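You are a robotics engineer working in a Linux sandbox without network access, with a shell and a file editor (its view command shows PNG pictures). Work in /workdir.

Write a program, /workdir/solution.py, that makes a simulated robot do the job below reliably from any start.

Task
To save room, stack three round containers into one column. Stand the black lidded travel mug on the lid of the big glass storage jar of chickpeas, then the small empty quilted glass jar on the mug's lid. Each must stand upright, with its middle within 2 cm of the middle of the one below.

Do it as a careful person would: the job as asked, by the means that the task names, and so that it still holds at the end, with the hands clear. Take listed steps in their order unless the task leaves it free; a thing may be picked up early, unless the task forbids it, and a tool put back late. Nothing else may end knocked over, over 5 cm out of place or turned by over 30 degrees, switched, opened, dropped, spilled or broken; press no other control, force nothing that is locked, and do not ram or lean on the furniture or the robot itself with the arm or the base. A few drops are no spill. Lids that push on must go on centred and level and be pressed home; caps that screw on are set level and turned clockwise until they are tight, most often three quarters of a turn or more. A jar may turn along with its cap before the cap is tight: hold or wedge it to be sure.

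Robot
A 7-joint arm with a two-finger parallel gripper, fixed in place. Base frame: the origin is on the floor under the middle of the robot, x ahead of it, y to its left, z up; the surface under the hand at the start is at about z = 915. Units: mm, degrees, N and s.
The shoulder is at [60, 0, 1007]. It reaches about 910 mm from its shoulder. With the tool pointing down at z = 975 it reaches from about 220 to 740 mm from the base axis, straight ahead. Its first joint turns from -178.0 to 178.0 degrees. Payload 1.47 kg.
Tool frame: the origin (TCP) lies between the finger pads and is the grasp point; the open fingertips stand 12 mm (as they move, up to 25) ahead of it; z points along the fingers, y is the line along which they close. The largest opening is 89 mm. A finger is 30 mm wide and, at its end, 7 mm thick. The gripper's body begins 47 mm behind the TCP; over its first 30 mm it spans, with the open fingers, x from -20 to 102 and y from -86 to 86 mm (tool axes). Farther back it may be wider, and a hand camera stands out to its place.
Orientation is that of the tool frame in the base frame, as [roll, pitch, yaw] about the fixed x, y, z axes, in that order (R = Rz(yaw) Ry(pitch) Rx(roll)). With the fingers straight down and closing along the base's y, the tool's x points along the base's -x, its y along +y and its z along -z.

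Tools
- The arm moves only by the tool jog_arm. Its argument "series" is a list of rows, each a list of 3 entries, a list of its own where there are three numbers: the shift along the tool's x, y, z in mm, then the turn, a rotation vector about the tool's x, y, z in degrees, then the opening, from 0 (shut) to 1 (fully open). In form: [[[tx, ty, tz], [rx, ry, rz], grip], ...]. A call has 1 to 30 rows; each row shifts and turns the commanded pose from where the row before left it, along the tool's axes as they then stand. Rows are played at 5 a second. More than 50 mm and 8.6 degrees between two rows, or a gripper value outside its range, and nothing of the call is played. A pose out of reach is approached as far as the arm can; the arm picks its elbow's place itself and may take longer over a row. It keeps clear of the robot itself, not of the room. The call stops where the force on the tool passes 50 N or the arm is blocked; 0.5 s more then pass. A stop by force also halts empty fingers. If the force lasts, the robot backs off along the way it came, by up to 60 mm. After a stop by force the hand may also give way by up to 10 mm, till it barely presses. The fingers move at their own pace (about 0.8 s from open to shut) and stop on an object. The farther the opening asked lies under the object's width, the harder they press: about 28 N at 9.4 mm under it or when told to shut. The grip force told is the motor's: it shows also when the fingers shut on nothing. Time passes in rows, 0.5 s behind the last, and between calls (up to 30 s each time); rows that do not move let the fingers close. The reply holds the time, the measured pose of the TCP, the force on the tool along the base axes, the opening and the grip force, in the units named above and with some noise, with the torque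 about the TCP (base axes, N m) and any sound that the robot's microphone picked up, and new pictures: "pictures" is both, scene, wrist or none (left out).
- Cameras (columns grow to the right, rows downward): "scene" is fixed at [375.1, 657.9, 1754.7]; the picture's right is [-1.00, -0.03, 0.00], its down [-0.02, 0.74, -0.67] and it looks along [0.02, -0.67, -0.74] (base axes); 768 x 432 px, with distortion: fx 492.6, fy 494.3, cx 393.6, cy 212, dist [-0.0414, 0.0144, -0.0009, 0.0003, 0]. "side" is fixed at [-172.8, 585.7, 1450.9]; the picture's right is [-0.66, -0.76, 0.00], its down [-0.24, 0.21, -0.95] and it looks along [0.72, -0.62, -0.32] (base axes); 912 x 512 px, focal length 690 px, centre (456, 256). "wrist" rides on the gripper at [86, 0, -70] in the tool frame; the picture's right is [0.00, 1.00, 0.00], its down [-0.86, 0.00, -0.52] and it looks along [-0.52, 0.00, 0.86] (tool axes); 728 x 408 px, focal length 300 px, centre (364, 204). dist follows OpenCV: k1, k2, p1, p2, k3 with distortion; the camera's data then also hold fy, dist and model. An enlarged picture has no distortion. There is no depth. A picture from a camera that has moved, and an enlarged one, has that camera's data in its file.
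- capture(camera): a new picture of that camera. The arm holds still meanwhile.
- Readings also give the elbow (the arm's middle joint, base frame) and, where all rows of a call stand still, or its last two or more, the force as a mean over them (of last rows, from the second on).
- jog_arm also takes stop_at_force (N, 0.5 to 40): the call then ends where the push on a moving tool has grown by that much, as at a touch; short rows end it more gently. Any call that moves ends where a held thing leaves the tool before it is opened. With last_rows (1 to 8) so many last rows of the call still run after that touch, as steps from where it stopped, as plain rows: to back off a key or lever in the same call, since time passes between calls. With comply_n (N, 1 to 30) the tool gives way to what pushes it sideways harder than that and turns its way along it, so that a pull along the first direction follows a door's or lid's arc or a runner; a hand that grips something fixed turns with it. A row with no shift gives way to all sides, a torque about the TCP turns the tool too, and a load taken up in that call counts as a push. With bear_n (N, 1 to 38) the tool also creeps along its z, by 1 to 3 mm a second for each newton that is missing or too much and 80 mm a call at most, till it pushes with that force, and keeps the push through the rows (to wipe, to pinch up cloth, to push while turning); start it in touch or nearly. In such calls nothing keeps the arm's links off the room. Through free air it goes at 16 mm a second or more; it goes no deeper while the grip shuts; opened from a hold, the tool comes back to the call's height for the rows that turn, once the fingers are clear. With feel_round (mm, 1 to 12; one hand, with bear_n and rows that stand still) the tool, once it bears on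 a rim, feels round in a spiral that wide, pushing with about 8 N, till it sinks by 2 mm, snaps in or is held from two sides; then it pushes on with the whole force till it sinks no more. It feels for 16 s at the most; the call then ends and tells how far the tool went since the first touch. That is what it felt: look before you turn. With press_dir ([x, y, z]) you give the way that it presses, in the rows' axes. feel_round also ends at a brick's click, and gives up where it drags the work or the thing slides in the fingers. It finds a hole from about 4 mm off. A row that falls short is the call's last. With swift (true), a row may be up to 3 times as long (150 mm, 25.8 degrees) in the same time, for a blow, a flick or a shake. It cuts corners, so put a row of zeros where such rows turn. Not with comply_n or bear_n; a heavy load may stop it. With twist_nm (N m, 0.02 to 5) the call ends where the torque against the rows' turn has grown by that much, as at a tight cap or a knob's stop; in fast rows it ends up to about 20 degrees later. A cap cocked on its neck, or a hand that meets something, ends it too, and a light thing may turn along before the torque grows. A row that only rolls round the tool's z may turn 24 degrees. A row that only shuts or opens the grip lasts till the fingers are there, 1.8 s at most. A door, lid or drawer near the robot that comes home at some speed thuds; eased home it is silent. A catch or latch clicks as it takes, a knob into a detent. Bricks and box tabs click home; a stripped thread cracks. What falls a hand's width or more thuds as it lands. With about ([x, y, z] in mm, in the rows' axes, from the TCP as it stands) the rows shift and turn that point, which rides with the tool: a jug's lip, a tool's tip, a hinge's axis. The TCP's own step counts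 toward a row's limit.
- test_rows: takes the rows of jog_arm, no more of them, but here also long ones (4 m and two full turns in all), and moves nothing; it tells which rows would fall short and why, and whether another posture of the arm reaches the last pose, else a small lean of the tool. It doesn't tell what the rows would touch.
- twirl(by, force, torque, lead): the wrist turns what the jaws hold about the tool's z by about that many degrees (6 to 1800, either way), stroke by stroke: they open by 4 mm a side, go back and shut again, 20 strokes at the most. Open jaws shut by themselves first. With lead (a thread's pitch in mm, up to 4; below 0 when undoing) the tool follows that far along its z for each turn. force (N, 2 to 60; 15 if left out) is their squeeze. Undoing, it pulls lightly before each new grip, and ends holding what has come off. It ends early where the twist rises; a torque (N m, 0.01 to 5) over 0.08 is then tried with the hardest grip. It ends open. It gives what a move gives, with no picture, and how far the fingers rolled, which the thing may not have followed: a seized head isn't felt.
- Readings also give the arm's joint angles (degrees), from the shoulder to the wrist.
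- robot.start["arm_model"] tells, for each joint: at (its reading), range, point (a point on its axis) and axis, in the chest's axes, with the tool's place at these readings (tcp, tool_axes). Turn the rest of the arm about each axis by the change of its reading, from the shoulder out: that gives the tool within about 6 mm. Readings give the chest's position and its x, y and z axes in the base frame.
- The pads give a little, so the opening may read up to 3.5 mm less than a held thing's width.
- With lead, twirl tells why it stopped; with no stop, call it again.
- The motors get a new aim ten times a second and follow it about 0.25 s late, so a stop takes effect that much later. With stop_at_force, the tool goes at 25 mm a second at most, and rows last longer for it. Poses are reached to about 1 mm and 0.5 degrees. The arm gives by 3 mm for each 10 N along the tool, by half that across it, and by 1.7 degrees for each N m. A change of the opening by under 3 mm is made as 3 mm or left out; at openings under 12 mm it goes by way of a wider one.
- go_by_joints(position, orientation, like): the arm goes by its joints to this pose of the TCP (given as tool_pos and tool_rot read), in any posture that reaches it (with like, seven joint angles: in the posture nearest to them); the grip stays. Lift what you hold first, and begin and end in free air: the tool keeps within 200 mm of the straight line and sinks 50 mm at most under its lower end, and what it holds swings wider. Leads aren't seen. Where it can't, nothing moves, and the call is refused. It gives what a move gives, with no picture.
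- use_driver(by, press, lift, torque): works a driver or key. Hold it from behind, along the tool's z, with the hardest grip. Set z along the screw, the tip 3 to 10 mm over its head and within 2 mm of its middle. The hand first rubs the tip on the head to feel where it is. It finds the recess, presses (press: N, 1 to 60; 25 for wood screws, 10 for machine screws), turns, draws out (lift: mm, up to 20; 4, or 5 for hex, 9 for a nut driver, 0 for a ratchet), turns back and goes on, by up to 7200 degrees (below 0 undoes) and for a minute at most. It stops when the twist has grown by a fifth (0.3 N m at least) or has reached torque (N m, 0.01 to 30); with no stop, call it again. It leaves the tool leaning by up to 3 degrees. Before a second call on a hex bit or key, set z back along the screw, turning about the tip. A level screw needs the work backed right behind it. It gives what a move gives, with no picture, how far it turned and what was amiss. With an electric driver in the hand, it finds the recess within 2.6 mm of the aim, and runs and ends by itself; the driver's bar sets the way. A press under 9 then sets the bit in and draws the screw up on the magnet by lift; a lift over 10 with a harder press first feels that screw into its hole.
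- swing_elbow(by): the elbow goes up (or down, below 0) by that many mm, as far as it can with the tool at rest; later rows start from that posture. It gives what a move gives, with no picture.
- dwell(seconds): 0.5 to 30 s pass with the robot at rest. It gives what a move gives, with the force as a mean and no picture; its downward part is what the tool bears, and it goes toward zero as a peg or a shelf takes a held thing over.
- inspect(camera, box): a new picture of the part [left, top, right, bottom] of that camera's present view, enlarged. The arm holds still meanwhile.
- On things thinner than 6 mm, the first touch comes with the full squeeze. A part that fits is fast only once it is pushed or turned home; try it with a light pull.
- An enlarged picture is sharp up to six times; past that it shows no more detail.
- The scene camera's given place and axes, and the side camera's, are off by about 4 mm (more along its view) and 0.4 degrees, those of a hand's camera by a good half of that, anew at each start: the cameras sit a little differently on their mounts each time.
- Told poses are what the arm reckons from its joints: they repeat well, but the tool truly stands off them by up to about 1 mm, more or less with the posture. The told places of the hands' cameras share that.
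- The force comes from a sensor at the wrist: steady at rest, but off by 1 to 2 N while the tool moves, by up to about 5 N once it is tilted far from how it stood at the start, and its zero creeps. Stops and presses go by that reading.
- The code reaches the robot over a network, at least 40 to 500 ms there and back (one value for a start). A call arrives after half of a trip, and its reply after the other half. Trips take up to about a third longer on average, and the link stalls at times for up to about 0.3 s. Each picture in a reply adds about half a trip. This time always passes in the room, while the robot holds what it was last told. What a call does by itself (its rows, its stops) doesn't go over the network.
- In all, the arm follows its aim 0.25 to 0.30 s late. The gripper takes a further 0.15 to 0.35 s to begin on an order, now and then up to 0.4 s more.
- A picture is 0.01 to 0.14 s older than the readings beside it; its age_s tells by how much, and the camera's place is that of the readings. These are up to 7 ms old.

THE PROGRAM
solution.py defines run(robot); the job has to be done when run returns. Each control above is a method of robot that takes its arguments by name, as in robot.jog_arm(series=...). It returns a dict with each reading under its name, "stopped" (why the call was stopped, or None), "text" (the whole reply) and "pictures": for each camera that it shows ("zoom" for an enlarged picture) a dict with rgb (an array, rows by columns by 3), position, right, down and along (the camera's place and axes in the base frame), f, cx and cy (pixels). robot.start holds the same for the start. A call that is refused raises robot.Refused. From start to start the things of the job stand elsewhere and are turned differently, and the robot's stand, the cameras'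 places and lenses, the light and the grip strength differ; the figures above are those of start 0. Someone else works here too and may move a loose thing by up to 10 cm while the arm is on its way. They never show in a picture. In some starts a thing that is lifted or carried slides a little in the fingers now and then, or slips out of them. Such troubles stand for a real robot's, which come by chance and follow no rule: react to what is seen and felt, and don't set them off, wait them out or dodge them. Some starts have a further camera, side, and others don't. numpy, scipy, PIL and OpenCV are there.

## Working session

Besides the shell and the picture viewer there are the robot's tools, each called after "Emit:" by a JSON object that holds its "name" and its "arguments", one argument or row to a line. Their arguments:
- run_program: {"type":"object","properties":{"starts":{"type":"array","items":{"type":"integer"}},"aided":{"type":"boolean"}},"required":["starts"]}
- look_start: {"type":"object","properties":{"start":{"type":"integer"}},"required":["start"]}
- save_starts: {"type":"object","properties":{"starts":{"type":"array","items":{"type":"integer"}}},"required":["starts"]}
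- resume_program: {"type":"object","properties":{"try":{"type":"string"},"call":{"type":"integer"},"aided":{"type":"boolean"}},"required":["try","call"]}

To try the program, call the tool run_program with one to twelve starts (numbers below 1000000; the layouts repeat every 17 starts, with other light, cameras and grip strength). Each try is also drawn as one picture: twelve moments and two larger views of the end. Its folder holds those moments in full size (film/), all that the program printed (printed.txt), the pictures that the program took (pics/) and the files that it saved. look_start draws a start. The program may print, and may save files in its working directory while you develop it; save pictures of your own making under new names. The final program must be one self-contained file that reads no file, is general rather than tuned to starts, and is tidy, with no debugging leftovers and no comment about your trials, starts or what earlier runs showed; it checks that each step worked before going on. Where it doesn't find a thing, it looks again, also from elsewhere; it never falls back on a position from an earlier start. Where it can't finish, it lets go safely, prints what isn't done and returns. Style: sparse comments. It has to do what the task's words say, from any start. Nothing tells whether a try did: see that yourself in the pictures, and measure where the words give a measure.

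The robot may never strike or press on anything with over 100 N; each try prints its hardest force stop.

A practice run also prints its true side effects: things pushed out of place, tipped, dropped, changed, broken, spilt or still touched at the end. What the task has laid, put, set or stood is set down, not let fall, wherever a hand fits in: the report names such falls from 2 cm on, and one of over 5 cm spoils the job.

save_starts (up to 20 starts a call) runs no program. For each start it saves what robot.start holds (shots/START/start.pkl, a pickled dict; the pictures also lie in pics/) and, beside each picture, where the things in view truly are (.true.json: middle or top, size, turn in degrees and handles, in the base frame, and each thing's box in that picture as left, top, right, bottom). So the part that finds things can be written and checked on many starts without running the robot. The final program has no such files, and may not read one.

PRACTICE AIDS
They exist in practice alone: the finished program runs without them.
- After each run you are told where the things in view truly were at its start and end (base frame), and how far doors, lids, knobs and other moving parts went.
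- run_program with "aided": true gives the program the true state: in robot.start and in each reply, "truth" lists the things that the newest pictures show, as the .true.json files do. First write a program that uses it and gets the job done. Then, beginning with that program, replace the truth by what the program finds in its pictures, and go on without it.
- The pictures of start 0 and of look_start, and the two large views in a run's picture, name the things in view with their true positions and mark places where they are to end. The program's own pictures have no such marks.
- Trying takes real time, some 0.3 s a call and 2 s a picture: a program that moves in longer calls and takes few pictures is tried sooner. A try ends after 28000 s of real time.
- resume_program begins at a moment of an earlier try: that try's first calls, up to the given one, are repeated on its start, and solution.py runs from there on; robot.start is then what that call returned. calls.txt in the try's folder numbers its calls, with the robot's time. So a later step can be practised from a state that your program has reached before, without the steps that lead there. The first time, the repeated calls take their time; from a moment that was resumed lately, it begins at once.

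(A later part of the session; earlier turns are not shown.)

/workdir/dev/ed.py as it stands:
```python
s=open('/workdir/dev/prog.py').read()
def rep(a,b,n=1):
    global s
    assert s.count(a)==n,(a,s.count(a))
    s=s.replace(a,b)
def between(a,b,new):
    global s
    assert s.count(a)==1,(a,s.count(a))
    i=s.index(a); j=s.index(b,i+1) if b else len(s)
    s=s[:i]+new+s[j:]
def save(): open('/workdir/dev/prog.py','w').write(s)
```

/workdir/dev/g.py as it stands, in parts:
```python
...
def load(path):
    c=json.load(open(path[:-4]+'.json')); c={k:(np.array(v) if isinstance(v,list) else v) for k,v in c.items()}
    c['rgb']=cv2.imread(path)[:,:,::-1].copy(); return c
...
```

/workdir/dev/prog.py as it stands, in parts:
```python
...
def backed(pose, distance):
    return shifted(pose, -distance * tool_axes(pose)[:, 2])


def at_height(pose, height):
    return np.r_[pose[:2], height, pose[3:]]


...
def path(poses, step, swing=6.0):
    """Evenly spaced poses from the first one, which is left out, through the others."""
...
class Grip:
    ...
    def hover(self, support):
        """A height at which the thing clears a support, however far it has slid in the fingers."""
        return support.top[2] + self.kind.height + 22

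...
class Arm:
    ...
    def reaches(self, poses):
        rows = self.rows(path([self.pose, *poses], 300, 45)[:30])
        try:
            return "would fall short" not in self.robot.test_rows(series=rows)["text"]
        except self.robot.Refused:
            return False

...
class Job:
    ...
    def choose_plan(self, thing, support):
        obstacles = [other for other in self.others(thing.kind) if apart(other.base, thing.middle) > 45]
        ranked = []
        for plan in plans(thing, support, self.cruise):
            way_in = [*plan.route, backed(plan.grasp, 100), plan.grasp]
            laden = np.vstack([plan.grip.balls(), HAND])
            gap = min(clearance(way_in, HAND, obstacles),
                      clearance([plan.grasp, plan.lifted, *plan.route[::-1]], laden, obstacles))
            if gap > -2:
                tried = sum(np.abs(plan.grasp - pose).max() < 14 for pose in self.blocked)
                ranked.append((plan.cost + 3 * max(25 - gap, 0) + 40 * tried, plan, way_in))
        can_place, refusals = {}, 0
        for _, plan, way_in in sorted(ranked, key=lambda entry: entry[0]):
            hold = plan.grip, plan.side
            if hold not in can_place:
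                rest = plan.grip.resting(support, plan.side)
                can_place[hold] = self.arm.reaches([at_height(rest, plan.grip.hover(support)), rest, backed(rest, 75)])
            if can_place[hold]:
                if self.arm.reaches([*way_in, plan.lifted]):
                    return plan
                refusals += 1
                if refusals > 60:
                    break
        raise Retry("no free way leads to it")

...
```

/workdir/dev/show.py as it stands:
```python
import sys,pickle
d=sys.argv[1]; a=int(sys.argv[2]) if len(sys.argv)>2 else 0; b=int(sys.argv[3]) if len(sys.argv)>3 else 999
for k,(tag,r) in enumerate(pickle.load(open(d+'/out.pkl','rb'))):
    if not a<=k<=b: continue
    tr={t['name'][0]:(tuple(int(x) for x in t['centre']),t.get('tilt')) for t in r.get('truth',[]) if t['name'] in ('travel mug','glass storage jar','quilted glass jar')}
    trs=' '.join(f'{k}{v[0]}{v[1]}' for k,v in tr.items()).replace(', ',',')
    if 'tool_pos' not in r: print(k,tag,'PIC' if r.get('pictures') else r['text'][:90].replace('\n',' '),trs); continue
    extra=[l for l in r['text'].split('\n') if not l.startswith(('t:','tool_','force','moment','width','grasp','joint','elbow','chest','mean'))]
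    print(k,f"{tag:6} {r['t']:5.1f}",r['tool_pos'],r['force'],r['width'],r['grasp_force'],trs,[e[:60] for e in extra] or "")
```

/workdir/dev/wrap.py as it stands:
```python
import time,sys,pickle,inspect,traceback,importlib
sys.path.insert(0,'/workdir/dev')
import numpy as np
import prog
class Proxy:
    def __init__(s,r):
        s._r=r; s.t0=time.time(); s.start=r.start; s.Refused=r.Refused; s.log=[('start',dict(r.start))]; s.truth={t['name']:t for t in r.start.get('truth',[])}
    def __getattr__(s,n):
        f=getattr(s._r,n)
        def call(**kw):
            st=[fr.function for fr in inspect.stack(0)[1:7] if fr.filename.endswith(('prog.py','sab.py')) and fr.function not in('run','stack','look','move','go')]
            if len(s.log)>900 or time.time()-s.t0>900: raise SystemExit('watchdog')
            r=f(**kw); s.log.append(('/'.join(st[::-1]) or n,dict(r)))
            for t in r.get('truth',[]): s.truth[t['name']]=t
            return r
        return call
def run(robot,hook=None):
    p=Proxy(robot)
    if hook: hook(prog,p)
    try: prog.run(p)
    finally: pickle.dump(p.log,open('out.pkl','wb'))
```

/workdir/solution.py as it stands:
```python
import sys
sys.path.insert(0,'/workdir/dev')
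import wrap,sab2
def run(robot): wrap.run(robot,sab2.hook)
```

Emit:
{"name": "run_program", "arguments": {
  "starts": [319,320,321,322,323,324],
  "aided": true
}}

```text
start 319: the program ran to its end; ended at 207 s after 82 calls; force stops 0; side effects: none; picture: runs/051_start319/film.png
truly, at the start (base frame, mm): travel mug middle [424.0, 248.0, 991.0], turned 24.0 degrees; glass storage jar middle [651.0, -41.0, 997.0], turned 12.0 degrees; quilted glass jar middle [413.0, -51.0, 964.0], turned 151.0 degrees; lid middle [424.0, 248.0, 1075.0], turned 24.0 degrees; lid middle [651.0, -41.0, 1082.0], turned 12.0 degrees
truly, at the end (base frame, mm): travel mug middle [651.0, -39.0, 1171.0], turned 5.0 degrees; glass storage jar middle [651.0, -41.0, 997.0], turned 12.0 degrees; quilted glass jar middle [650.0, -38.0, 1319.0], turned 159.0 degrees; lid middle [651.0, -39.0, 1255.0], turned 5.0 degrees
truly, parts that move: spray bottle trigger turns from 0 (shut) to 20 (open) degrees: -0 at the start, -0 to -0 on the way, -0 at the end
shift storage jar [-78. -61.   0.]
shift travel mug [ 62. -78.   0.]
The travel mug: the arm was stopped on its way.
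The quilted jar: it is no longer where it was seen.
Done: the travel mug stands on the storage jar, 2 mm off its middle.
Done: the quilted jar stands on the travel mug, 1 mm off its middle.

start 320: the program ran to its end; ended at 255 s after 118 calls; force stops 0; side effects: none; picture: runs/051_start320/film.png
truly, at the start (base frame, mm): travel mug middle [517.0, 187.0, 991.0], turned 44.0 degrees; glass storage jar middle [669.0, 2.0, 997.0], turned 152.0 degrees; quilted glass jar middle [548.0, -189.0, 964.0], turned 132.0 degrees; lid middle [517.0, 187.0, 1075.0], turned 44.0 degrees; lid middle [669.0, 2.0, 1082.0], turned 152.0 degrees
truly, at the end (base frame, mm): travel mug middle [666.0, 5.0, 1171.0], turned 37.0 degrees; glass storage jar middle [669.0, 2.0, 997.0], turned 152.0 degrees; quilted glass jar middle [669.0, 3.0, 1319.0], turned 153.0 degrees; lid middle [666.0, 5.0, 1255.0], turned 37.0 degrees
truly, parts that move: spray bottle trigger turns from 0 (shut) to 20 (open) degrees: -0 at the start, -0 to -0 on the way, -0 at the end; kettle switch turns from 0 (shut) to 14 (open) degrees: 0 at the start, 0 to 0 on the way, 0 at the end
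shift storage jar [-80.  16.   0.]
shift travel mug [-3. 86.  0.]
The travel mug: it is no longer where it was seen.
The quilted jar: the arm was stopped on its way.
The quilted jar: it is no longer where it was seen.
Done: the travel mug stands on the storage jar, 2 mm off its middle.
Done: the quilted jar stands on the travel mug, 2 mm off its middle.

start 321: the program ran to its end; ended at 206 s after 98 calls; force stops 0; side effects: none; picture: runs/051_start321/film.png
truly, at the start (base frame, mm): travel mug middle [499.0, 372.0, 991.0], turned -7.0 degrees; glass storage jar middle [435.0, 37.0, 997.0], turned -160.0 degrees; quilted glass jar middle [413.0, -117.0, 964.0], turned -26.0 degrees; lid middle [499.0, 372.0, 1075.0], turned -7.0 degrees; lid middle [435.0, 37.0, 1082.0], turned -160.0 degrees
truly, at the end (base frame, mm): travel mug middle [435.0, 40.0, 1171.0], turned -56.0 degrees; glass storage jar middle [435.0, 37.0, 997.0], turned -160.0 degrees; quilted glass jar middle [434.0, 39.0, 1319.0], turned 5.0 degrees; lid middle [435.0, 40.0, 1255.0], turned -56.0 degrees; lid middle [435.0, 37.0, 1082.0], turned -160.0 degrees
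truly, parts that move: top drawer slides from 0 (shut) to 575 (open) mm: 0 at the start, 0 to 0 on the way, 0 at the end
shift storage jar [-5. 69.  0.]
shift travel mug [-79.  61.   0.]
The travel mug: it is no longer where it was seen.
The quilted jar: it is no longer where it was seen.
The quilted jar: it slipped out of the fingers.
Done: the travel mug stands on the storage jar, 0 mm off its middle.
Done: the quilted jar stands on the travel mug, 2 mm off its middle.

start 322: the program ran to its end; ended at 150 s after 71 calls; force stops 0; side effects: none; picture: runs/051_start322/film.png
truly, at the start (base frame, mm): travel mug middle [500.0, 307.0, 991.0], turned 109.0 degrees; glass storage jar middle [431.0, -40.0, 997.0], turned -159.0 degrees; quilted glass jar middle [431.0, -316.0, 964.0], turned 63.0 degrees; lid middle [431.0, -40.0, 1082.0], turned -159.0 degrees; lid middle [500.0, 307.0, 1075.0], turned 109.0 degrees
truly, at the end (base frame, mm): travel mug middle [429.0, -32.0, 1171.0], turned 64.0 degrees; glass storage jar middle [431.0, -40.0, 997.0], turned -159.0 degrees; quilted glass jar middle [431.0, -32.0, 1319.0], turned 98.0 degrees; lid middle [429.0, -32.0, 1255.0], turned 64.0 degrees; lid middle [431.0, -40.0, 1082.0], turned -159.0 degrees
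truly, parts that move: kettle switch turns from 0 (shut) to 14 (open) degrees: 0 at the start, 0 to 0 on the way, 0 at the end
shift storage jar [ 14. -50.   0.]
shift travel mug [ 44. -38.   0.]
The travel mug: it is no longer where it was seen.
Done: the travel mug stands on the storage jar, 4 mm off its middle.
Done: the quilted jar stands on the travel mug, 1 mm off its middle.

start 323: the program ran to its end; ended at 207 s after 98 calls; force stops 0; side effects: none; picture: runs/051_start323/film.png
truly, at the start (base frame, mm): travel mug middle [501.0, 308.0, 991.0], turned -121.0 degrees; glass storage jar middle [486.0, 68.0, 997.0], turned 149.0 degrees; quilted glass jar middle [497.0, -121.0, 964.0], turned 165.0 degrees; lid middle [486.0, 68.0, 1082.0], turned 149.0 degrees; lid middle [501.0, 308.0, 1075.0], turned -121.0 degrees
truly, at the end (base frame, mm): travel mug middle [487.0, 68.0, 1171.0], turned -152.0 degrees; glass storage jar middle [486.0, 68.0, 997.0], turned 149.0 degrees; quilted glass jar middle [493.0, 73.0, 1319.0], turned -37.0 degrees; lid middle [487.0, 68.0, 1255.0], turned -152.0 degrees; lid middle [486.0, 68.0, 1082.0], turned 149.0 degrees
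truly, parts that move: kettle switch turns from 0 (shut) to 14 (open) degrees: 0 at the start, 0 to 0 on the way, 0 at the end
shift storage jar [-75.  12.   0.]
shift travel mug [-30.  42.   0.]
The travel mug: it is no longer where it was seen.
The quilted jar: it slipped out of the fingers.
Done: the travel mug stands on the storage jar, 3 mm off its middle.
Done: the quilted jar stands on the travel mug, 11 mm off its middle.

start 324: the program ran to its end; ended at 204 s after 96 calls; force stops 0; side effects: none; picture: runs/051_start324/film.png
truly, at the start (base frame, mm): travel mug middle [458.0, 302.0, 991.0], turned -15.0 degrees; glass storage jar middle [593.0, -13.0, 997.0], turned 20.0 degrees; quilted glass jar middle [518.0, -335.0, 964.0], turned 13.0 degrees; lid middle [593.0, -13.0, 1082.0], turned 20.0 degrees
truly, at the end (base frame, mm): travel mug middle [590.0, -11.0, 1171.0], turned -32.0 degrees; glass storage jar middle [593.0, -13.0, 997.0], turned 20.0 degrees; quilted glass jar middle [592.0, -13.0, 1319.0], turned 50.0 degrees; lid middle [590.0, -11.0, 1255.0], turned -32.0 degrees; lid middle [593.0, -13.0, 1082.0], turned 20.0 degrees
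truly, parts that move: top drawer slides from 0 (shut) to 575 (open) mm: 0 at the start, 0 to 0 on the way, 0 at the end; kettle switch turns from 0 (shut) to 14 (open) degrees: 0 at the start, 0 to 0 on the way, 0 at the end
shift storage jar [-49.  47.   0.]
shift travel mug [-46. -75.   0.]
The travel mug: it is no longer where it was seen.
The quilted jar: it slipped out of the fingers.
The quilted jar: it is no longer where it was seen.
Done: the travel mug stands on the storage jar, 5 mm off its middle.
Done: the quilted jar stands on the travel mug, 1 mm off its middle.
```

```bash
cd /workdir/dev; python show.py ../runs/051_start320 45 100 | cut -c1-260
```

```text
45 find/spot PIC t(666,5,1171)0 g(669,2,997)0 q(548,-189,964)0
46 find/spot PIC t(666,5,1171)0 g(669,2,997)0 q(548,-189,964)0
47 find/spot 103.3 [358.0, 0.1, 1330.5] [0.1, 0.2, -0.1] 88.7 0.1 t(666,5,1171)0 g(669,2,997)0 q(548,-189,964)0 
48 find/spot PIC t(666,5,1171)0 g(669,2,997)0 q(548,-189,964)0
49 pick/choose_plan/reaches every row is in reach t(666,5,1171)0 g(669,2,997)0 q(548,-189,964)0
50 pick/choose_plan/reaches every row is in reach t(666,5,1171)0 g(669,2,997)0 q(548,-189,964)0
51 pick   105.2 [357.9, 0.3, 1330.8] [0.0, 0.3, 0.1] 88.7 0.0 t(666,5,1171)0 g(669,2,997)0 q(548,-189,964)0 
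52 pick   107.7 [485.3, -167.4, 1390.0] [0.1, 0.6, -0.1] 88.7 0.0 t(666,5,1171)0 g(669,2,997)0 q(548,-189,964)0 
53 pick   120.0 [485.2, -167.1, 1095.4] [0.0, 0.6, -0.3] 88.7 0.2 t(666,5,1171)0 g(669,2,997)0 q(548,-189,964)0 
54 pick   121.8 [485.7, -167.1, 1067.1] [-0.4, 0.2, 0.0] 88.7 0.1 t(666,5,1171)0 g(669,2,997)0 q(548,-189,964)0 
55 pick/track PIC t(666,5,1171)0 g(669,2,997)0 q(548,-189,964)0
56 pick   124.3 [510.8, -176.3, 1036.2] [-0.3, 0.0, -0.1] 88.7 0.0 t(666,5,1171)0 g(669,2,997)0 q(548,-189,964)0 
57 pick/track PIC t(666,5,1171)0 g(669,2,997)0 q(548,-189,964)0
58 pick   127.5 [545.7, -190.3, 989.5] [-0.2, 0.4, 0.0] 88.7 0.1 t(666,5,1171)0 g(669,2,997)0 q(548,-189,964)0 
59 pick/fingers/stay 129.3 [545.7, -190.4, 989.7] [0.0, -0.4, 0.0] 78.4 28.0 t(666,5,1171)0 g(669,2,997)0 q(548,-191,964)0 
60 pick   132.8 [546.7, -189.7, 1119.5] [0.2, 0.5, -2.3] 78.4 28.0 t(666,5,1171)0 g(669,2,997)0 q(549,-190,1094)0 
61 pick/held_well PIC t(666,5,1171)0 g(669,2,997)0 q(549,-190,1094)0
62 pick/withdraw 135.6 [486.4, -166.5, 1389.2] [0.2, 0.2, -2.1] 78.4 27.6 t(666,5,1171)0 g(669,2,997)0 q(489,-167,1364)0 
63 place/sight 137.2 [607.6, -194.3, 1393.1] [-0.9, 0.3, -0.4] 78.4 27.5 t(666,5,1171)0 g(669,2,997)0 q(610,-194,1367)1 
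64 place/sight/track PIC t(666,5,1171)0 g(669,2,997)0 q(612,-194,1365)0
65 place/held_well PIC t(666,5,1171)0 g(669,2,997)0 q(612,-194,1365)0
66 place  139.8 [663.9, -5.9, 1387.9] [-0.5, 0.2, -1.6] 78.4 27.3 t(666,5,1171)0 g(669,2,997)0 q(666,-5,1362)0 ['out of reach, approached as far as the arm can: row 7 (row 7']
67 free_hand/put_back 142.3 [485.5, -167.6, 1390.3] [0.0, 0.3, -1.8] 78.4 27.5 t(666,5,1171)0 g(669,2,997)0 q(488,-168,1365)0 
68 free_hand/put_back 144.9 [547.3, -190.9, 1119.3] [0.3, 0.1, -2.2] 78.4 27.3 t(666,5,1171)0 g(669,2,997)0 q(549,-191,1093)0 
69 free_hand/put_back/set_down 150.9 [548.3, -191.2, 1014.4] [-0.4, 0.3, -2.0] 78.4 27.9 t(666,5,1171)0 g(669,2,997)0 q(551,-191,989)0 
70 free_hand/put_back/set_down 157.6 [546.0, -190.1, 989.8] [0.2, 0.1, -0.8] 78.4 27.6 t(666,5,1171)0 g(669,2,997)0 q(548,-190,964)0 
71 free_hand/put_back/set_down 158.8 [546.0, -190.1, 989.7] [0.2, 0.1, 0.9] 78.4 27.5 t(666,5,1171)0 g(669,2,997)0 q(548,-190,964)0 ['stopped in row 3: the force on the tool changed by as much a']
72 free_hand/put_back/release/fingers/stay 160.4 [546.0, -190.2, 989.7] [-0.2, 0.4, -0.1] 82.8 0.2 t(666,5,1171)0 g(669,2,997)0 q(548,-191,964)0 
73 free_hand/put_back/release 161.5 [546.1, -190.3, 985.7] [-0.2, 0.4, -0.3] 82.8 0.1 t(666,5,1171)0 g(669,2,997)0 q(548,-191,964)0 
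74 free_hand/put_back/release/fingers/stay 163.1 [546.1, -190.3, 985.7] [-0.2, 0.4, -0.3] 88.7 0.0 t(666,5,1171)0 g(669,2,997)0 q(548,-191,964)0 
75 free_hand/put_back/release 165.4 [500.5, -173.3, 1043.3] [-0.3, 0.5, -0.4] 88.7 0.0 t(666,5,1171)0 g(669,2,997)0 q(548,-191,964)0 
76 free_hand 169.6 [486.4, -166.4, 1389.5] [-0.3, 0.7, -0.3] 88.7 0.1 t(666,5,1171)0 g(669,2,997)0 q(548,-191,964)0 
77 free_hand 170.4 [486.3, -166.0, 1418.5] [-0.2, 0.3, 0.0] 88.7 0.1 t(666,5,1171)0 g(669,2,997)0 q(548,-191,964)0 
78 find/spot PIC t(666,5,1171)0 g(669,2,997)0 q(548,-191,964)0
79 find/spot PIC t(666,5,1171)0 g(669,2,997)0 q(548,-191,964)0
80 pick/choose_plan/reaches every row is in reach t(666,5,1171)0 g(669,2,997)0 q(548,-191,964)0
81 pick/choose_plan/reaches every row is in reach t(666,5,1171)0 g(669,2,997)0 q(548,-191,964)0
82 pick   172.9 [486.3, -166.3, 1418.4] [-0.1, 0.3, -0.1] 88.7 0.0 t(666,5,1171)0 g(669,2,997)0 q(548,-191,964)0 
83 pick   173.7 [486.0, -168.0, 1417.8] [-0.1, 0.3, -0.2] 88.7 0.1 t(666,5,1171)0 g(669,2,997)0 q(548,-191,964)0 
84 pick   186.0 [486.2, -167.7, 1124.3] [-0.4, 0.6, 0.0] 88.7 0.1 t(666,5,1171)0 g(669,2,997)0 q(548,-191,964)0 
85 pick   189.0 [486.1, -168.1, 1066.4] [0.0, 0.2, -0.2] 88.7 0.1 t(666,5,1171)0 g(669,2,997)0 q(597,-218,964)0 
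86 pick/track PIC t(666,5,1171)0 g(669,2,997)0 q(600,-219,964)0
87 free_hand 190.1 [486.8, -167.3, 1066.2] [0.0, 0.3, -0.1] 88.7 0.1 t(666,5,1171)0 g(669,2,997)0 q(600,-219,964)0 
88 free_hand 194.3 [485.3, -167.0, 1417.8] [-0.1, 0.4, -0.3] 88.7 0.0 t(666,5,1171)0 g(669,2,997)0 q(600,-219,964)0 
89 find/spot PIC t(666,5,1171)0 g(669,2,997)0 q(600,-219,964)0
90 find/spot PIC t(666,5,1171)0 g(669,2,997)0 q(600,-219,964)0
91 pick/choose_plan/reaches every row is in reach t(666,5,1171)0 g(669,2,997)0 q(600,-219,964)0
92 pick/choose_plan/reaches every row is in reach t(666,5,1171)0 g(669,2,997)0 q(600,-219,964)0
93 pick   196.6 [485.3, -167.0, 1417.6] [-0.1, 0.3, -0.3] 88.7 0.0 t(666,5,1171)0 g(669,2,997)0 q(600,-219,964)0 
94 pick   198.0 [539.1, -195.4, 1418.0] [-0.3, 0.0, -0.4] 88.7 0.0 t(666,5,1171)0 g(669,2,997)0 q(600,-219,964)0 
95 pick   210.4 [539.7, -195.4, 1124.2] [-0.2, 0.5, 0.2] 88.7 0.0 t(666,5,1171)0 g(669,2,997)0 q(600,-219,964)0 
96 pick   213.4 [538.1, -196.4, 1066.4] [-0.1, 0.3, -0.1] 88.7 0.0 t(666,5,1171)0 g(669,2,997)0 q(600,-219,964)0 
97 pick/track PIC t(666,5,1171)0 g(669,2,997)0 q(600,-219,964)0
98 pick   215.8 [562.0, -205.9, 1036.1] [-0.2, 0.6, -0.2] 88.7 0.2 t(666,5,1171)0 g(669,2,997)0 q(600,-219,964)0 
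99 pick/track PIC t(666,5,1171)0 g(669,2,997)0 q(600,-219,964)0
100 pick   219.0 [597.4, -220.7, 990.0] [-0.1, 0.6, -0.1] 88.7 0.0 t(666,5,1171)0 g(669,2,997)0 q(600,-219,964)0 
```

```bash
cd /workdir/dev; python show.py ../runs/051_start319 8 16 | cut -c1-260; cat show.py
```

```text
8 pick/choose_plan/reaches every row is in reach t(424,248,991)0 g(651,-41,997)0 q(413,-51,964)0
9 pick    16.6 [350.3, -0.1, 1330.1] [0.1, -0.5, 0.3] 88.9 0.1 t(424,248,991)0 g(651,-41,997)0 q(413,-51,964)0 
10 pick    21.0 [386.8, 211.3, 1330.8] [0.9, -0.5, 0.2] 88.9 0.0 t(424,248,991)0 g(651,-41,997)0 q(413,-51,964)0 
11 pick    31.6 [387.6, 211.3, 1104.9] [-0.9, -1.0, 3.5] 88.9 0.1 t(424,248,992)0 g(651,-41,997)0 q(413,-51,964)0 ['stopped in row 25: the force on the tool changed by as much ']
12 free_hand  35.9 [389.2, 213.1, 1330.0] [0.6, -0.6, 0.5] 88.9 0.0 t(424,248,991)0 g(651,-41,997)0 q(413,-51,964)0 
13 find/spot PIC t(424,248,991)0 g(651,-41,997)0 q(413,-51,964)0
14 find/spot PIC t(424,248,991)0 g(651,-41,997)0 q(413,-51,964)0
15 find/spot  42.9 [371.4, 126.8, 1329.1] [0.0, -0.7, 0.5] 88.9 0.1 t(424,248,991)0 g(651,-41,997)0 q(413,-51,964)0 
16 find/spot PIC t(424,248,991)0 g(651,-41,997)0 q(413,-51,964)0
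import sys,pickle
d=sys.argv[1]; a=int(sys.argv[2]) if len(sys.argv)>2 else 0; b=int(sys.argv[3]) if len(sys.argv)>3 else 999
for k,(tag,r) in enumerate(pickle.load(open(d+'/out.pkl','rb'))):
    if not a<=k<=b: continue
    tr={t['name'][0]:(tuple(int(x) for x in t['centre']),t.get('tilt')) for t in r.get('truth',[]) if t['name'] in ('travel mug','glass storage jar','quilted glass jar')}
    trs=' '.join(f'{k}{v[0]}{v[1]}' for k,v in tr.items()).replace(', ',',')
    if 'tool_pos' not in r: print(k,tag,'PIC' if r.get('pictures') else r['text'][:90].replace('\n',' '),trs); continue
    extra=[l for l in r['text'].split('\n') if not l.startswith(('t:','tool_','force','moment','width','grasp','joint','elbow','chest','mean'))]
    print(k,f"{tag:6} {r['t']:5.1f}",r['tool_pos'],r['force'],r['width'],r['grasp_force'],trs,[e[:60] for e in extra] or "")
```

```bash
cd /workdir/dev; python - <<'EOF'
import pickle,glob
o=pickle.load(open('../runs/051_start320/out.pkl','rb'))
for k in (62,63,66):
    print(k,o[k][1]['text'],'\n')
for k in range(100,len(o)):
    if o[k][0].startswith('place') and 'tool_pos' in o[k][1]: print(k,o[k][0],o[k][1]['tool_pos'],o[k][1]['tool_rot'],o[k][1]['joint angles'])
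n=0
for f in sorted(glob.glob('../runs/04[6-9]*/out.pkl')+glob.glob('../runs/05*/out.pkl')):
    o=pickle.load(open(f,'rb')); n+=1
    for k,(tag,r) in enumerate(o):
        if 'tool_pos' in r and 'out of reach' in r['text']:
            print(f,k,tag,r['tool_pos'],[l for l in r['text'].split('\n') if 'out of reach' in l][0][:200])
print(n)
EOF
```

```text
62 t: 135.6
tool_pos: [486.4, -166.5, 1389.2]
tool_rot: [-180.0, -39.9, -21.5]
force: [0.2, 0.2, -2.1]
moment: [-0.02, -0.01, -0.03]
width: 78.4
grasp_force: 27.6
joint angles: [27.4, -19.6, -31.3, 77.3, -20.2, 80.1, 11.9]
elbow: [22.9, -50.0, 1298.0]
joints allow a turn about the tool's z of: [170.0, -200.0]
chest position: [-0.0, 0.1, 1007.1]
chest axes: [[1.0, 0.0, 0.0], [0.0, 1.0, 0.0], [0.0, 0.0, 1.0]] 

63 t: 137.2
tool_pos: [607.6, -194.3, 1393.1]
tool_rot: [179.5, -40.4, 0.7]
force: [-0.9, 0.3, -0.4]
moment: [-0.01, 0.01, -0.03]
width: 78.4
grasp_force: 27.5
joint angles: [-7.2, 25.4, -51.6, 28.6, 50.0, 97.0, -27.6]
elbow: [209.2, -60.0, 1257.9]
joints allow a turn about the tool's z of: [200.0, -150.0]
chest position: [-0.2, 0.1, 1007.1]
chest axes: [[1.0, -0.0001, 0.0003], [0.0001, 1.0, -0.0001], [-0.0003, 0.0001, 1.0]] 

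66 t: 139.8
tool_pos: [663.9, -5.9, 1387.9]
tool_rot: [-179.6, -40.2, 0.0]
force: [-0.5, 0.2, -1.6]
moment: [0.0, -0.05, -0.03]
width: 78.4
grasp_force: 27.3
joint angles: [13.1, 29.2, -48.8, 22.8, 37.1, 93.1, -7.5]
elbow: [237.9, 1.0, 1246.1]
out of reach, approached as far as the arm can: row 7 (row 7: the arm is stretched; short by 10.0 mm and 0.0 degrees)
joints allow a turn about the tool's z of: [180.0, -170.0]
chest position: [-0.0, 0.1, 1007.1]
chest axes: [[1.0, 0.0, 0.0], [0.0, 1.0, 0.0], [0.0, 0.0, 1.0]] 

105 place/sight [608.5, -194.3, 1390.6] [-179.9, -40.3, 0.1] [-4.5, 25.1, -55.3, 30.7, 51.4, 96.8, -28.2]
108 place [663.8, 4.2, 1388.2] [180.0, -40.3, 0.7] [16.8, 30.7, -60.9, 22.8, 46.2, 94.4, -8.6]
109 place/set_down [667.8, 2.0, 1369.9] [-179.9, -39.4, 0.2] [23.7, 20.4, -42.2, 41.5, 21.3, 82.9, -7.0]
110 place/set_down [667.0, 2.1, 1346.3] [-179.5, -39.7, -0.1] [32.7, 12.8, -43.0, 57.4, 13.8, 73.4, -5.8]
111 place/set_down [667.0, 1.7, 1345.8] [-179.8, -39.9, 0.1] [33.0, 12.4, -43.0, 58.1, 13.2, 72.8, -5.7]
112 place/release/fingers/stay [667.0, 1.7, 1345.8] [-179.8, -39.9, 0.1] [33.0, 12.4, -43.0, 58.1, 13.2, 72.8, -5.7]
113 place/release [667.2, 1.4, 1342.2] [-179.8, -39.9, 0.1] [33.8, 11.6, -42.9, 59.8, 12.4, 71.7, -5.5]
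114 place/release/fingers/stay [667.1, 1.3, 1342.2] [-179.8, -39.9, 0.1] [33.7, 11.6, -42.9, 59.8, 12.4, 71.7, -5.5]
115 place/release [618.8, 2.4, 1399.0] [-179.8, -39.9, 0.1] [31.7, 11.0, -42.6, 48.2, 12.7, 83.6, -4.7]
117 place [559.4, 2.2, 1418.5] [179.9, -54.9, 0.3] [43.0, -21.0, -28.5, 85.5, -21.9, 59.0, 12.6]
../runs/051_start320/out.pkl 66 place [663.9, -5.9, 1387.9] out of reach, approached as far as the arm can: row 7 (row 7: the arm is stretched; short by 10.0 mm and 0.0 degrees)
48
```

```bash
cd /workdir/dev; cat > /tmp/e.py <<'EOF'
import sys; sys.path.insert(0,'/workdir/dev')
from ed import *
rep("""                can_place[hold] = self.arm.reaches([at_height(rest, plan.grip.hover(support)), rest, backed(rest, 75)])
""","""                above = at_height(rest, plan.grip.hover(support) + 20)  # with some reach to spare
                can_place[hold] = self.arm.reaches([above, rest, backed(rest, 75)])
""")
save()
EOF
python /tmp/e.py; awk 'length>120' prog.py; python -m pyflakes prog.py 2>&1 | head; cp prog.py prog_v6.py; cp prog.py ../solution.py
```

```text
python3.13: No module named pyflakes
```

Emit:
{"name": "run_program", "arguments": {
  "starts": [400,401,402,403,404,405,406,407,408,409,410,411]
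}}

```text
start 400: the program ran to its end; ended at 124 s after 61 calls; force stops 0; side effects: none; picture: runs/052_start400/film.png
truly, at the start (base frame, mm): travel mug middle [469.0, 242.0, 991.0], turned 126.0 degrees; glass storage jar middle [509.0, 73.0, 997.0], turned -155.0 degrees; quilted glass jar middle [451.0, -171.0, 964.0], turned -76.0 degrees; lid middle [509.0, 73.0, 1082.0], turned -155.0 degrees; lid middle [469.0, 242.0, 1075.0], turned 126.0 degrees
truly, at the end (base frame, mm): travel mug middle [509.0, 74.0, 1171.0], turned 100.0 degrees; glass storage jar middle [509.0, 73.0, 997.0], turned -155.0 degrees; quilted glass jar middle [509.0, 72.0, 1319.0], turned -43.0 degrees; lid middle [509.0, 74.0, 1255.0], turned 100.0 degrees; lid middle [509.0, 73.0, 1082.0], turned -155.0 degrees
Done: the travel mug stands on the storage jar, 1 mm off its middle.
Done: the quilted jar stands on the travel mug, 1 mm off its middle.

start 401: the program ran to its end; ended at 259 s after 119 calls; force stops 0; side effects: none; picture: runs/052_start401/film.png
truly, at the start (base frame, mm): travel mug middle [472.0, 342.0, 991.0], turned 127.0 degrees; glass storage jar middle [542.0, 113.0, 997.0], turned 179.0 degrees; quilted glass jar middle [554.0, -4.0, 964.0], turned -80.0 degrees; lid middle [542.0, 113.0, 1082.0], turned 179.0 degrees; lid middle [472.0, 342.0, 1075.0], turned 127.0 degrees
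truly, at the end (base frame, mm): travel mug middle [539.0, 115.0, 1171.0], turned 112.0 degrees; glass storage jar middle [542.0, 113.0, 997.0], turned 179.0 degrees; quilted glass jar middle [540.0, 115.0, 1319.0], turned -81.0 degrees; lid middle [539.0, 115.0, 1255.0], turned 112.0 degrees; lid middle [542.0, 113.0, 1082.0], turned 179.0 degrees
truly, parts that move: top drawer slides from 0 (shut) to 575 (open) mm: 0 at the start, 0 to 0 on the way, 0 at the end; spray bottle trigger turns from 0 (shut) to 20 (open) degrees: -0 at the start, -0 to -0 on the way, -0 at the end; kettle switch turns from 0 (shut) to 14 (open) degrees: 0 at the start, 0 to 0 on the way, 0 at the end
The quilted jar: it slipped out of the fingers.
The quilted jar: the fingers met something on their way to it.
Done: the travel mug stands on the storage jar, 4 mm off its middle.
Done: the quilted jar stands on the travel mug, 2 mm off its middle.

start 402: the program ran to its end; ended at 150 s after 59 calls; force stops 0; side effects: none; picture: runs/052_start402/film.png
truly, at the start (base frame, mm): travel mug middle [378.0, 351.0, 991.0], turned -128.0 degrees; glass storage jar middle [474.0, 53.0, 997.0], turned 100.0 degrees; quilted glass jar middle [499.0, -293.0, 964.0], turned 14.0 degrees; lid middle [474.0, 53.0, 1082.0], turned 100.0 degrees; lid middle [378.0, 351.0, 1075.0], turned -128.0 degrees
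truly, at the end (base frame, mm): travel mug middle [475.0, 55.0, 1171.0], turned -166.0 degrees; glass storage jar middle [474.0, 53.0, 997.0], turned 100.0 degrees; quilted glass jar middle [476.0, 56.0, 1319.0], turned 59.0 degrees; lid middle [475.0, 55.0, 1255.0], turned -166.0 degrees; lid middle [474.0, 53.0, 1082.0], turned 100.0 degrees
truly, parts that move: top drawer slides from 0 (shut) to 575 (open) mm: 0 at the start, 0 to 0 on the way, 0 at the end; kettle switch turns from 0 (shut) to 14 (open) degrees: 0 at the start, 0 to 0 on the way, 0 at the end; kettle lid turns from 0 (shut) to 82 (open) degrees: -0 at the start, -0 to -0 on the way, -0 at the end
Done: the travel mug stands on the storage jar, 1 mm off its middle.
Done: the quilted jar stands on the travel mug, 1 mm off its middle.

start 403: the program ran to its end; ended at 151 s after 60 calls; force stops 0; side effects: none; picture: runs/052_start403/film.png
truly, at the start (base frame, mm): travel mug middle [408.0, 273.0, 991.0], turned -103.0 degrees; glass storage jar middle [430.0, 129.0, 997.0], turned -65.0 degrees; quilted glass jar middle [443.0, -132.0, 964.0], turned 151.0 degrees; lid middle [408.0, 273.0, 1075.0], turned -103.0 degrees; lid middle [430.0, 129.0, 1082.0], turned -65.0 degrees
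truly, at the end (base frame, mm): travel mug middle [430.0, 130.0, 1171.0], turned -117.0 degrees; glass storage jar middle [430.0, 129.0, 997.0], turned -65.0 degrees; quilted glass jar middle [430.0, 128.0, 1319.0], turned -170.0 degrees; lid middle [430.0, 130.0, 1255.0], turned -117.0 degrees; lid middle [430.0, 129.0, 1082.0], turned -65.0 degrees
Done: the travel mug stands on the storage jar, 2 mm off its middle.
Done: the quilted jar stands on the travel mug, 0 mm off its middle.

start 404: the program ran to its end; ended at 120 s after 63 calls; force stops 0; side effects: none; picture: runs/052_start404/film.png
truly, at the start (base frame, mm): travel mug middle [424.0, 248.0, 991.0], turned 24.0 degrees; glass storage jar middle [651.0, -41.0, 997.0], turned 12.0 degrees; quilted glass jar middle [413.0, -51.0, 964.0], turned 151.0 degrees; lid middle [424.0, 248.0, 1075.0], turned 24.0 degrees; lid middle [651.0, -41.0, 1082.0], turned 12.0 degrees
truly, at the end (base frame, mm): travel mug middle [650.0, -40.0, 1171.0], turned 9.0 degrees; glass storage jar middle [651.0, -41.0, 997.0], turned 12.0 degrees; quilted glass jar middle [653.0, -41.0, 1319.0], turned 99.0 degrees; lid middle [650.0, -40.0, 1255.0], turned 9.0 degrees
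truly, parts that move: spray bottle trigger turns from 0 (shut) to 20 (open) degrees: -0 at the start, -0 to -0 on the way, -0 at the end
Done: the travel mug stands on the storage jar, 2 mm off its middle.
Done: the quilted jar stands on the travel mug, 1 mm off its middle.

start 405: the program ran to its end; ended at 157 s after 73 calls; force stops 0; side effects: none; picture: runs/052_start405/film.png
truly, at the start (base frame, mm): travel mug middle [517.0, 187.0, 991.0], turned 44.0 degrees; glass storage jar middle [669.0, 2.0, 997.0], turned 152.0 degrees; quilted glass jar middle [548.0, -189.0, 964.0], turned 132.0 degrees; lid middle [517.0, 187.0, 1075.0], turned 44.0 degrees; lid middle [669.0, 2.0, 1082.0], turned 152.0 degrees
truly, at the end (base frame, mm): travel mug middle [667.0, 6.0, 1171.0], turned 37.0 degrees; glass storage jar middle [669.0, 2.0, 997.0], turned 152.0 degrees; quilted glass jar middle [669.0, 3.0, 1319.0], turned 152.0 degrees; lid middle [667.0, 6.0, 1255.0], turned 37.0 degrees
truly, parts that move: top drawer slides from 0 (shut) to 575 (open) mm: 0 at the start, 0 to 0 on the way, 0 at the end; spray bottle trigger turns from 0 (shut) to 20 (open) degrees: -0 at the start, -0 to -0 on the way, -0 at the end; kettle switch turns from 0 (shut) to 14 (open) degrees: 0 at the start, 0 to 0 on the way, 0 at the end; kettle lid turns from 0 (shut) to 82 (open) degrees: -0 at the start, -0 to -0 on the way, -0 at the end
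The quilted jar: it is no longer where it was seen.
Done: the travel mug stands on the storage jar, 3 mm off its middle.
Done: the quilted jar stands on the travel mug, 1 mm off its middle.

start 406: the program ran to its end; ended at 200 s after 99 calls; force stops 0; side effects: none; picture: runs/052_start406/film.png
truly, at the start (base frame, mm): travel mug middle [499.0, 372.0, 991.0], turned -7.0 degrees; glass storage jar middle [435.0, 37.0, 997.0], turned -160.0 degrees; quilted glass jar middle [413.0, -117.0, 964.0], turned -26.0 degrees; lid middle [435.0, 37.0, 1082.0], turned -160.0 degrees
truly, at the end (base frame, mm): travel mug middle [434.0, 40.0, 1171.0], turned -64.0 degrees; glass storage jar middle [435.0, 37.0, 997.0], turned -160.0 degrees; quilted glass jar middle [437.0, 40.0, 1319.0], turned -19.0 degrees; lid middle [434.0, 40.0, 1255.0], turned -64.0 degrees; lid middle [435.0, 37.0, 1082.0], turned -160.0 degrees
truly, parts that move: top drawer slides from 0 (shut) to 575 (open) mm: 0 at the start, 0 to 0 on the way, 0 at the end
The quilted jar: it slid in the fingers.
The quilted jar: it slid in the fingers.
Done: the travel mug stands on the storage jar, 1 mm off its middle.
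Done: the quilted jar stands on the travel mug, 2 mm off its middle.

start 407: the program ran to its end; ended at 215 s after 87 calls; force stops 0; side effects: none; picture: runs/052_start407/film.png
truly, at the start (base frame, mm): travel mug middle [500.0, 307.0, 991.0], turned 109.0 degrees; glass storage jar middle [431.0, -40.0, 997.0], turned -159.0 degrees; quilted glass jar middle [431.0, -316.0, 964.0], turned 63.0 degrees; lid middle [431.0, -40.0, 1082.0], turned -159.0 degrees
truly, at the end (base frame, mm): travel mug middle [433.0, -37.0, 1171.0], turned 59.0 degrees; glass storage jar middle [431.0, -40.0, 997.0], turned -159.0 degrees; quilted glass jar middle [442.0, -36.0, 1319.0], turned 179.0 degrees; lid middle [433.0, -37.0, 1255.0], turned 59.0 degrees; lid middle [431.0, -40.0, 1082.0], turned -159.0 degrees
truly, parts that move: kettle switch turns from 0 (shut) to 14 (open) degrees: 0 at the start, 0 to 0 on the way, 0 at the end; right base cupboard door turns from 0 (shut) to 108 (open) degrees: 0 at the start, 0 to 0 on the way, 0 at the end
The quilted jar: it slipped out of the fingers.
Done: the travel mug stands on the storage jar, 1 mm off its middle.
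Done: the quilted jar stands on the travel mug, 10 mm off its middle.

start 408: the program ran to its end; ended at 122 s after 59 calls; force stops 0; side effects: none; picture: runs/052_start408/film.png
truly, at the start (base frame, mm): travel mug middle [501.0, 308.0, 991.0], turned -121.0 degrees; glass storage jar middle [486.0, 68.0, 997.0], turned 149.0 degrees; quilted glass jar middle [497.0, -121.0, 964.0], turned 165.0 degrees; lid middle [501.0, 308.0, 1075.0], turned -121.0 degrees; lid middle [486.0, 68.0, 1082.0], turned 149.0 degrees
truly, at the end (base frame, mm): travel mug middle [488.0, 69.0, 1171.0], turned -152.0 degrees; glass storage jar middle [486.0, 68.0, 997.0], turned 149.0 degrees; quilted glass jar middle [489.0, 69.0, 1319.0], turned -171.0 degrees; lid middle [488.0, 69.0, 1255.0], turned -152.0 degrees; lid middle [486.0, 68.0, 1082.0], turned 149.0 degrees
truly, parts that move: kettle switch turns from 0 (shut) to 14 (open) degrees: 0 at the start, 0 to 0 on the way, 0 at the end
Done: the travel mug stands on the storage jar, 2 mm off its middle.
Done: the quilted jar stands on the travel mug, 1 mm off its middle.

start 409: the program ran to its end; ended at 119 s after 59 calls; force stops 0; side effects: none; picture: runs/052_start409/film.png
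truly, at the start (base frame, mm): travel mug middle [458.0, 302.0, 991.0], turned -15.0 degrees; glass storage jar middle [593.0, -13.0, 997.0], turned 20.0 degrees; quilted glass jar middle [518.0, -335.0, 964.0], turned 13.0 degrees; lid middle [458.0, 302.0, 1075.0], turned -15.0 degrees; lid middle [593.0, -13.0, 1082.0], turned 20.0 degrees
truly, at the end (base frame, mm): travel mug middle [591.0, -12.0, 1171.0], turned -38.0 degrees; glass storage jar middle [593.0, -13.0, 997.0], turned 20.0 degrees; quilted glass jar middle [593.0, -13.0, 1319.0], turned 50.0 degrees; lid middle [591.0, -12.0, 1255.0], turned -38.0 degrees; lid middle [593.0, -13.0, 1082.0], turned 20.0 degrees
truly, parts that move: top drawer slides from 0 (shut) to 575 (open) mm: 0 at the start, 0 to 0 on the way, 0 at the end; kettle switch turns from 0 (shut) to 14 (open) degrees: 0 at the start, 0 to 0 on the way, 0 at the end
Done: the travel mug stands on the storage jar, 2 mm off its middle.
Done: the quilted jar stands on the travel mug, 1 mm off its middle.

start 410: the program ran to its end; ended at 176 s after 78 calls; force stops 0; side effects: none; picture: runs/052_start410/film.png
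truly, at the start (base frame, mm): travel mug middle [516.0, 251.0, 991.0], turned 30.0 degrees; glass storage jar middle [510.0, -57.0, 997.0], turned -81.0 degrees; quilted glass jar middle [611.0, -388.0, 964.0], turned -70.0 degrees; lid middle [516.0, 251.0, 1075.0], turned 30.0 degrees; lid middle [510.0, -57.0, 1082.0], turned -81.0 degrees
truly, at the end (base frame, mm): travel mug middle [511.0, -59.0, 1171.0], turned -10.0 degrees; glass storage jar middle [510.0, -57.0, 997.0], turned -81.0 degrees; quilted glass jar middle [510.0, -59.0, 1319.0], turned -42.0 degrees; lid middle [511.0, -59.0, 1255.0], turned -10.0 degrees; lid middle [510.0, -57.0, 1082.0], turned -81.0 degrees
truly, parts that move: top drawer slides from 0 (shut) to 575 (open) mm: 0 at the start, 0 to 0 on the way, 0 at the end; kettle switch turns from 0 (shut) to 14 (open) degrees: 0 at the start, 0 to 0 on the way, 0 at the end; kettle lid turns from 0 (shut) to 82 (open) degrees: -0 at the start, -0 to -0 on the way, -0 at the end
Done: the travel mug stands on the storage jar, 4 mm off its middle.
Done: the quilted jar stands on the travel mug, 1 mm off its middle.

start 411: the program ran to its end; ended at 166 s after 72 calls; force stops 0; side effects: none; picture: runs/052_start411/film.png
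truly, at the start (base frame, mm): travel mug middle [559.0, 124.0, 991.0], turned -19.0 degrees; glass storage jar middle [528.0, -43.0, 997.0], turned -8.0 degrees; quilted glass jar middle [472.0, -397.0, 964.0], turned -117.0 degrees; lid middle [528.0, -43.0, 1082.0], turned -8.0 degrees
truly, at the end (base frame, mm): travel mug middle [526.0, -41.0, 1171.0], turned -30.0 degrees; glass storage jar middle [528.0, -43.0, 997.0], turned -8.0 degrees; quilted glass jar middle [526.0, -44.0, 1319.0], turned -79.0 degrees; lid middle [526.0, -41.0, 1255.0], turned -30.0 degrees; lid middle [528.0, -43.0, 1082.0], turned -8.0 degrees
truly, parts that move: kettle switch turns from 0 (shut) to 14 (open) degrees: 0 at the start, 0 to 0 on the way, 0 at the end
The quilted jar: it is no longer where it was seen.
Done: the travel mug stands on the storage jar, 2 mm off its middle.
Done: the quilted jar stands on the travel mug, 1 mm off its middle.
```

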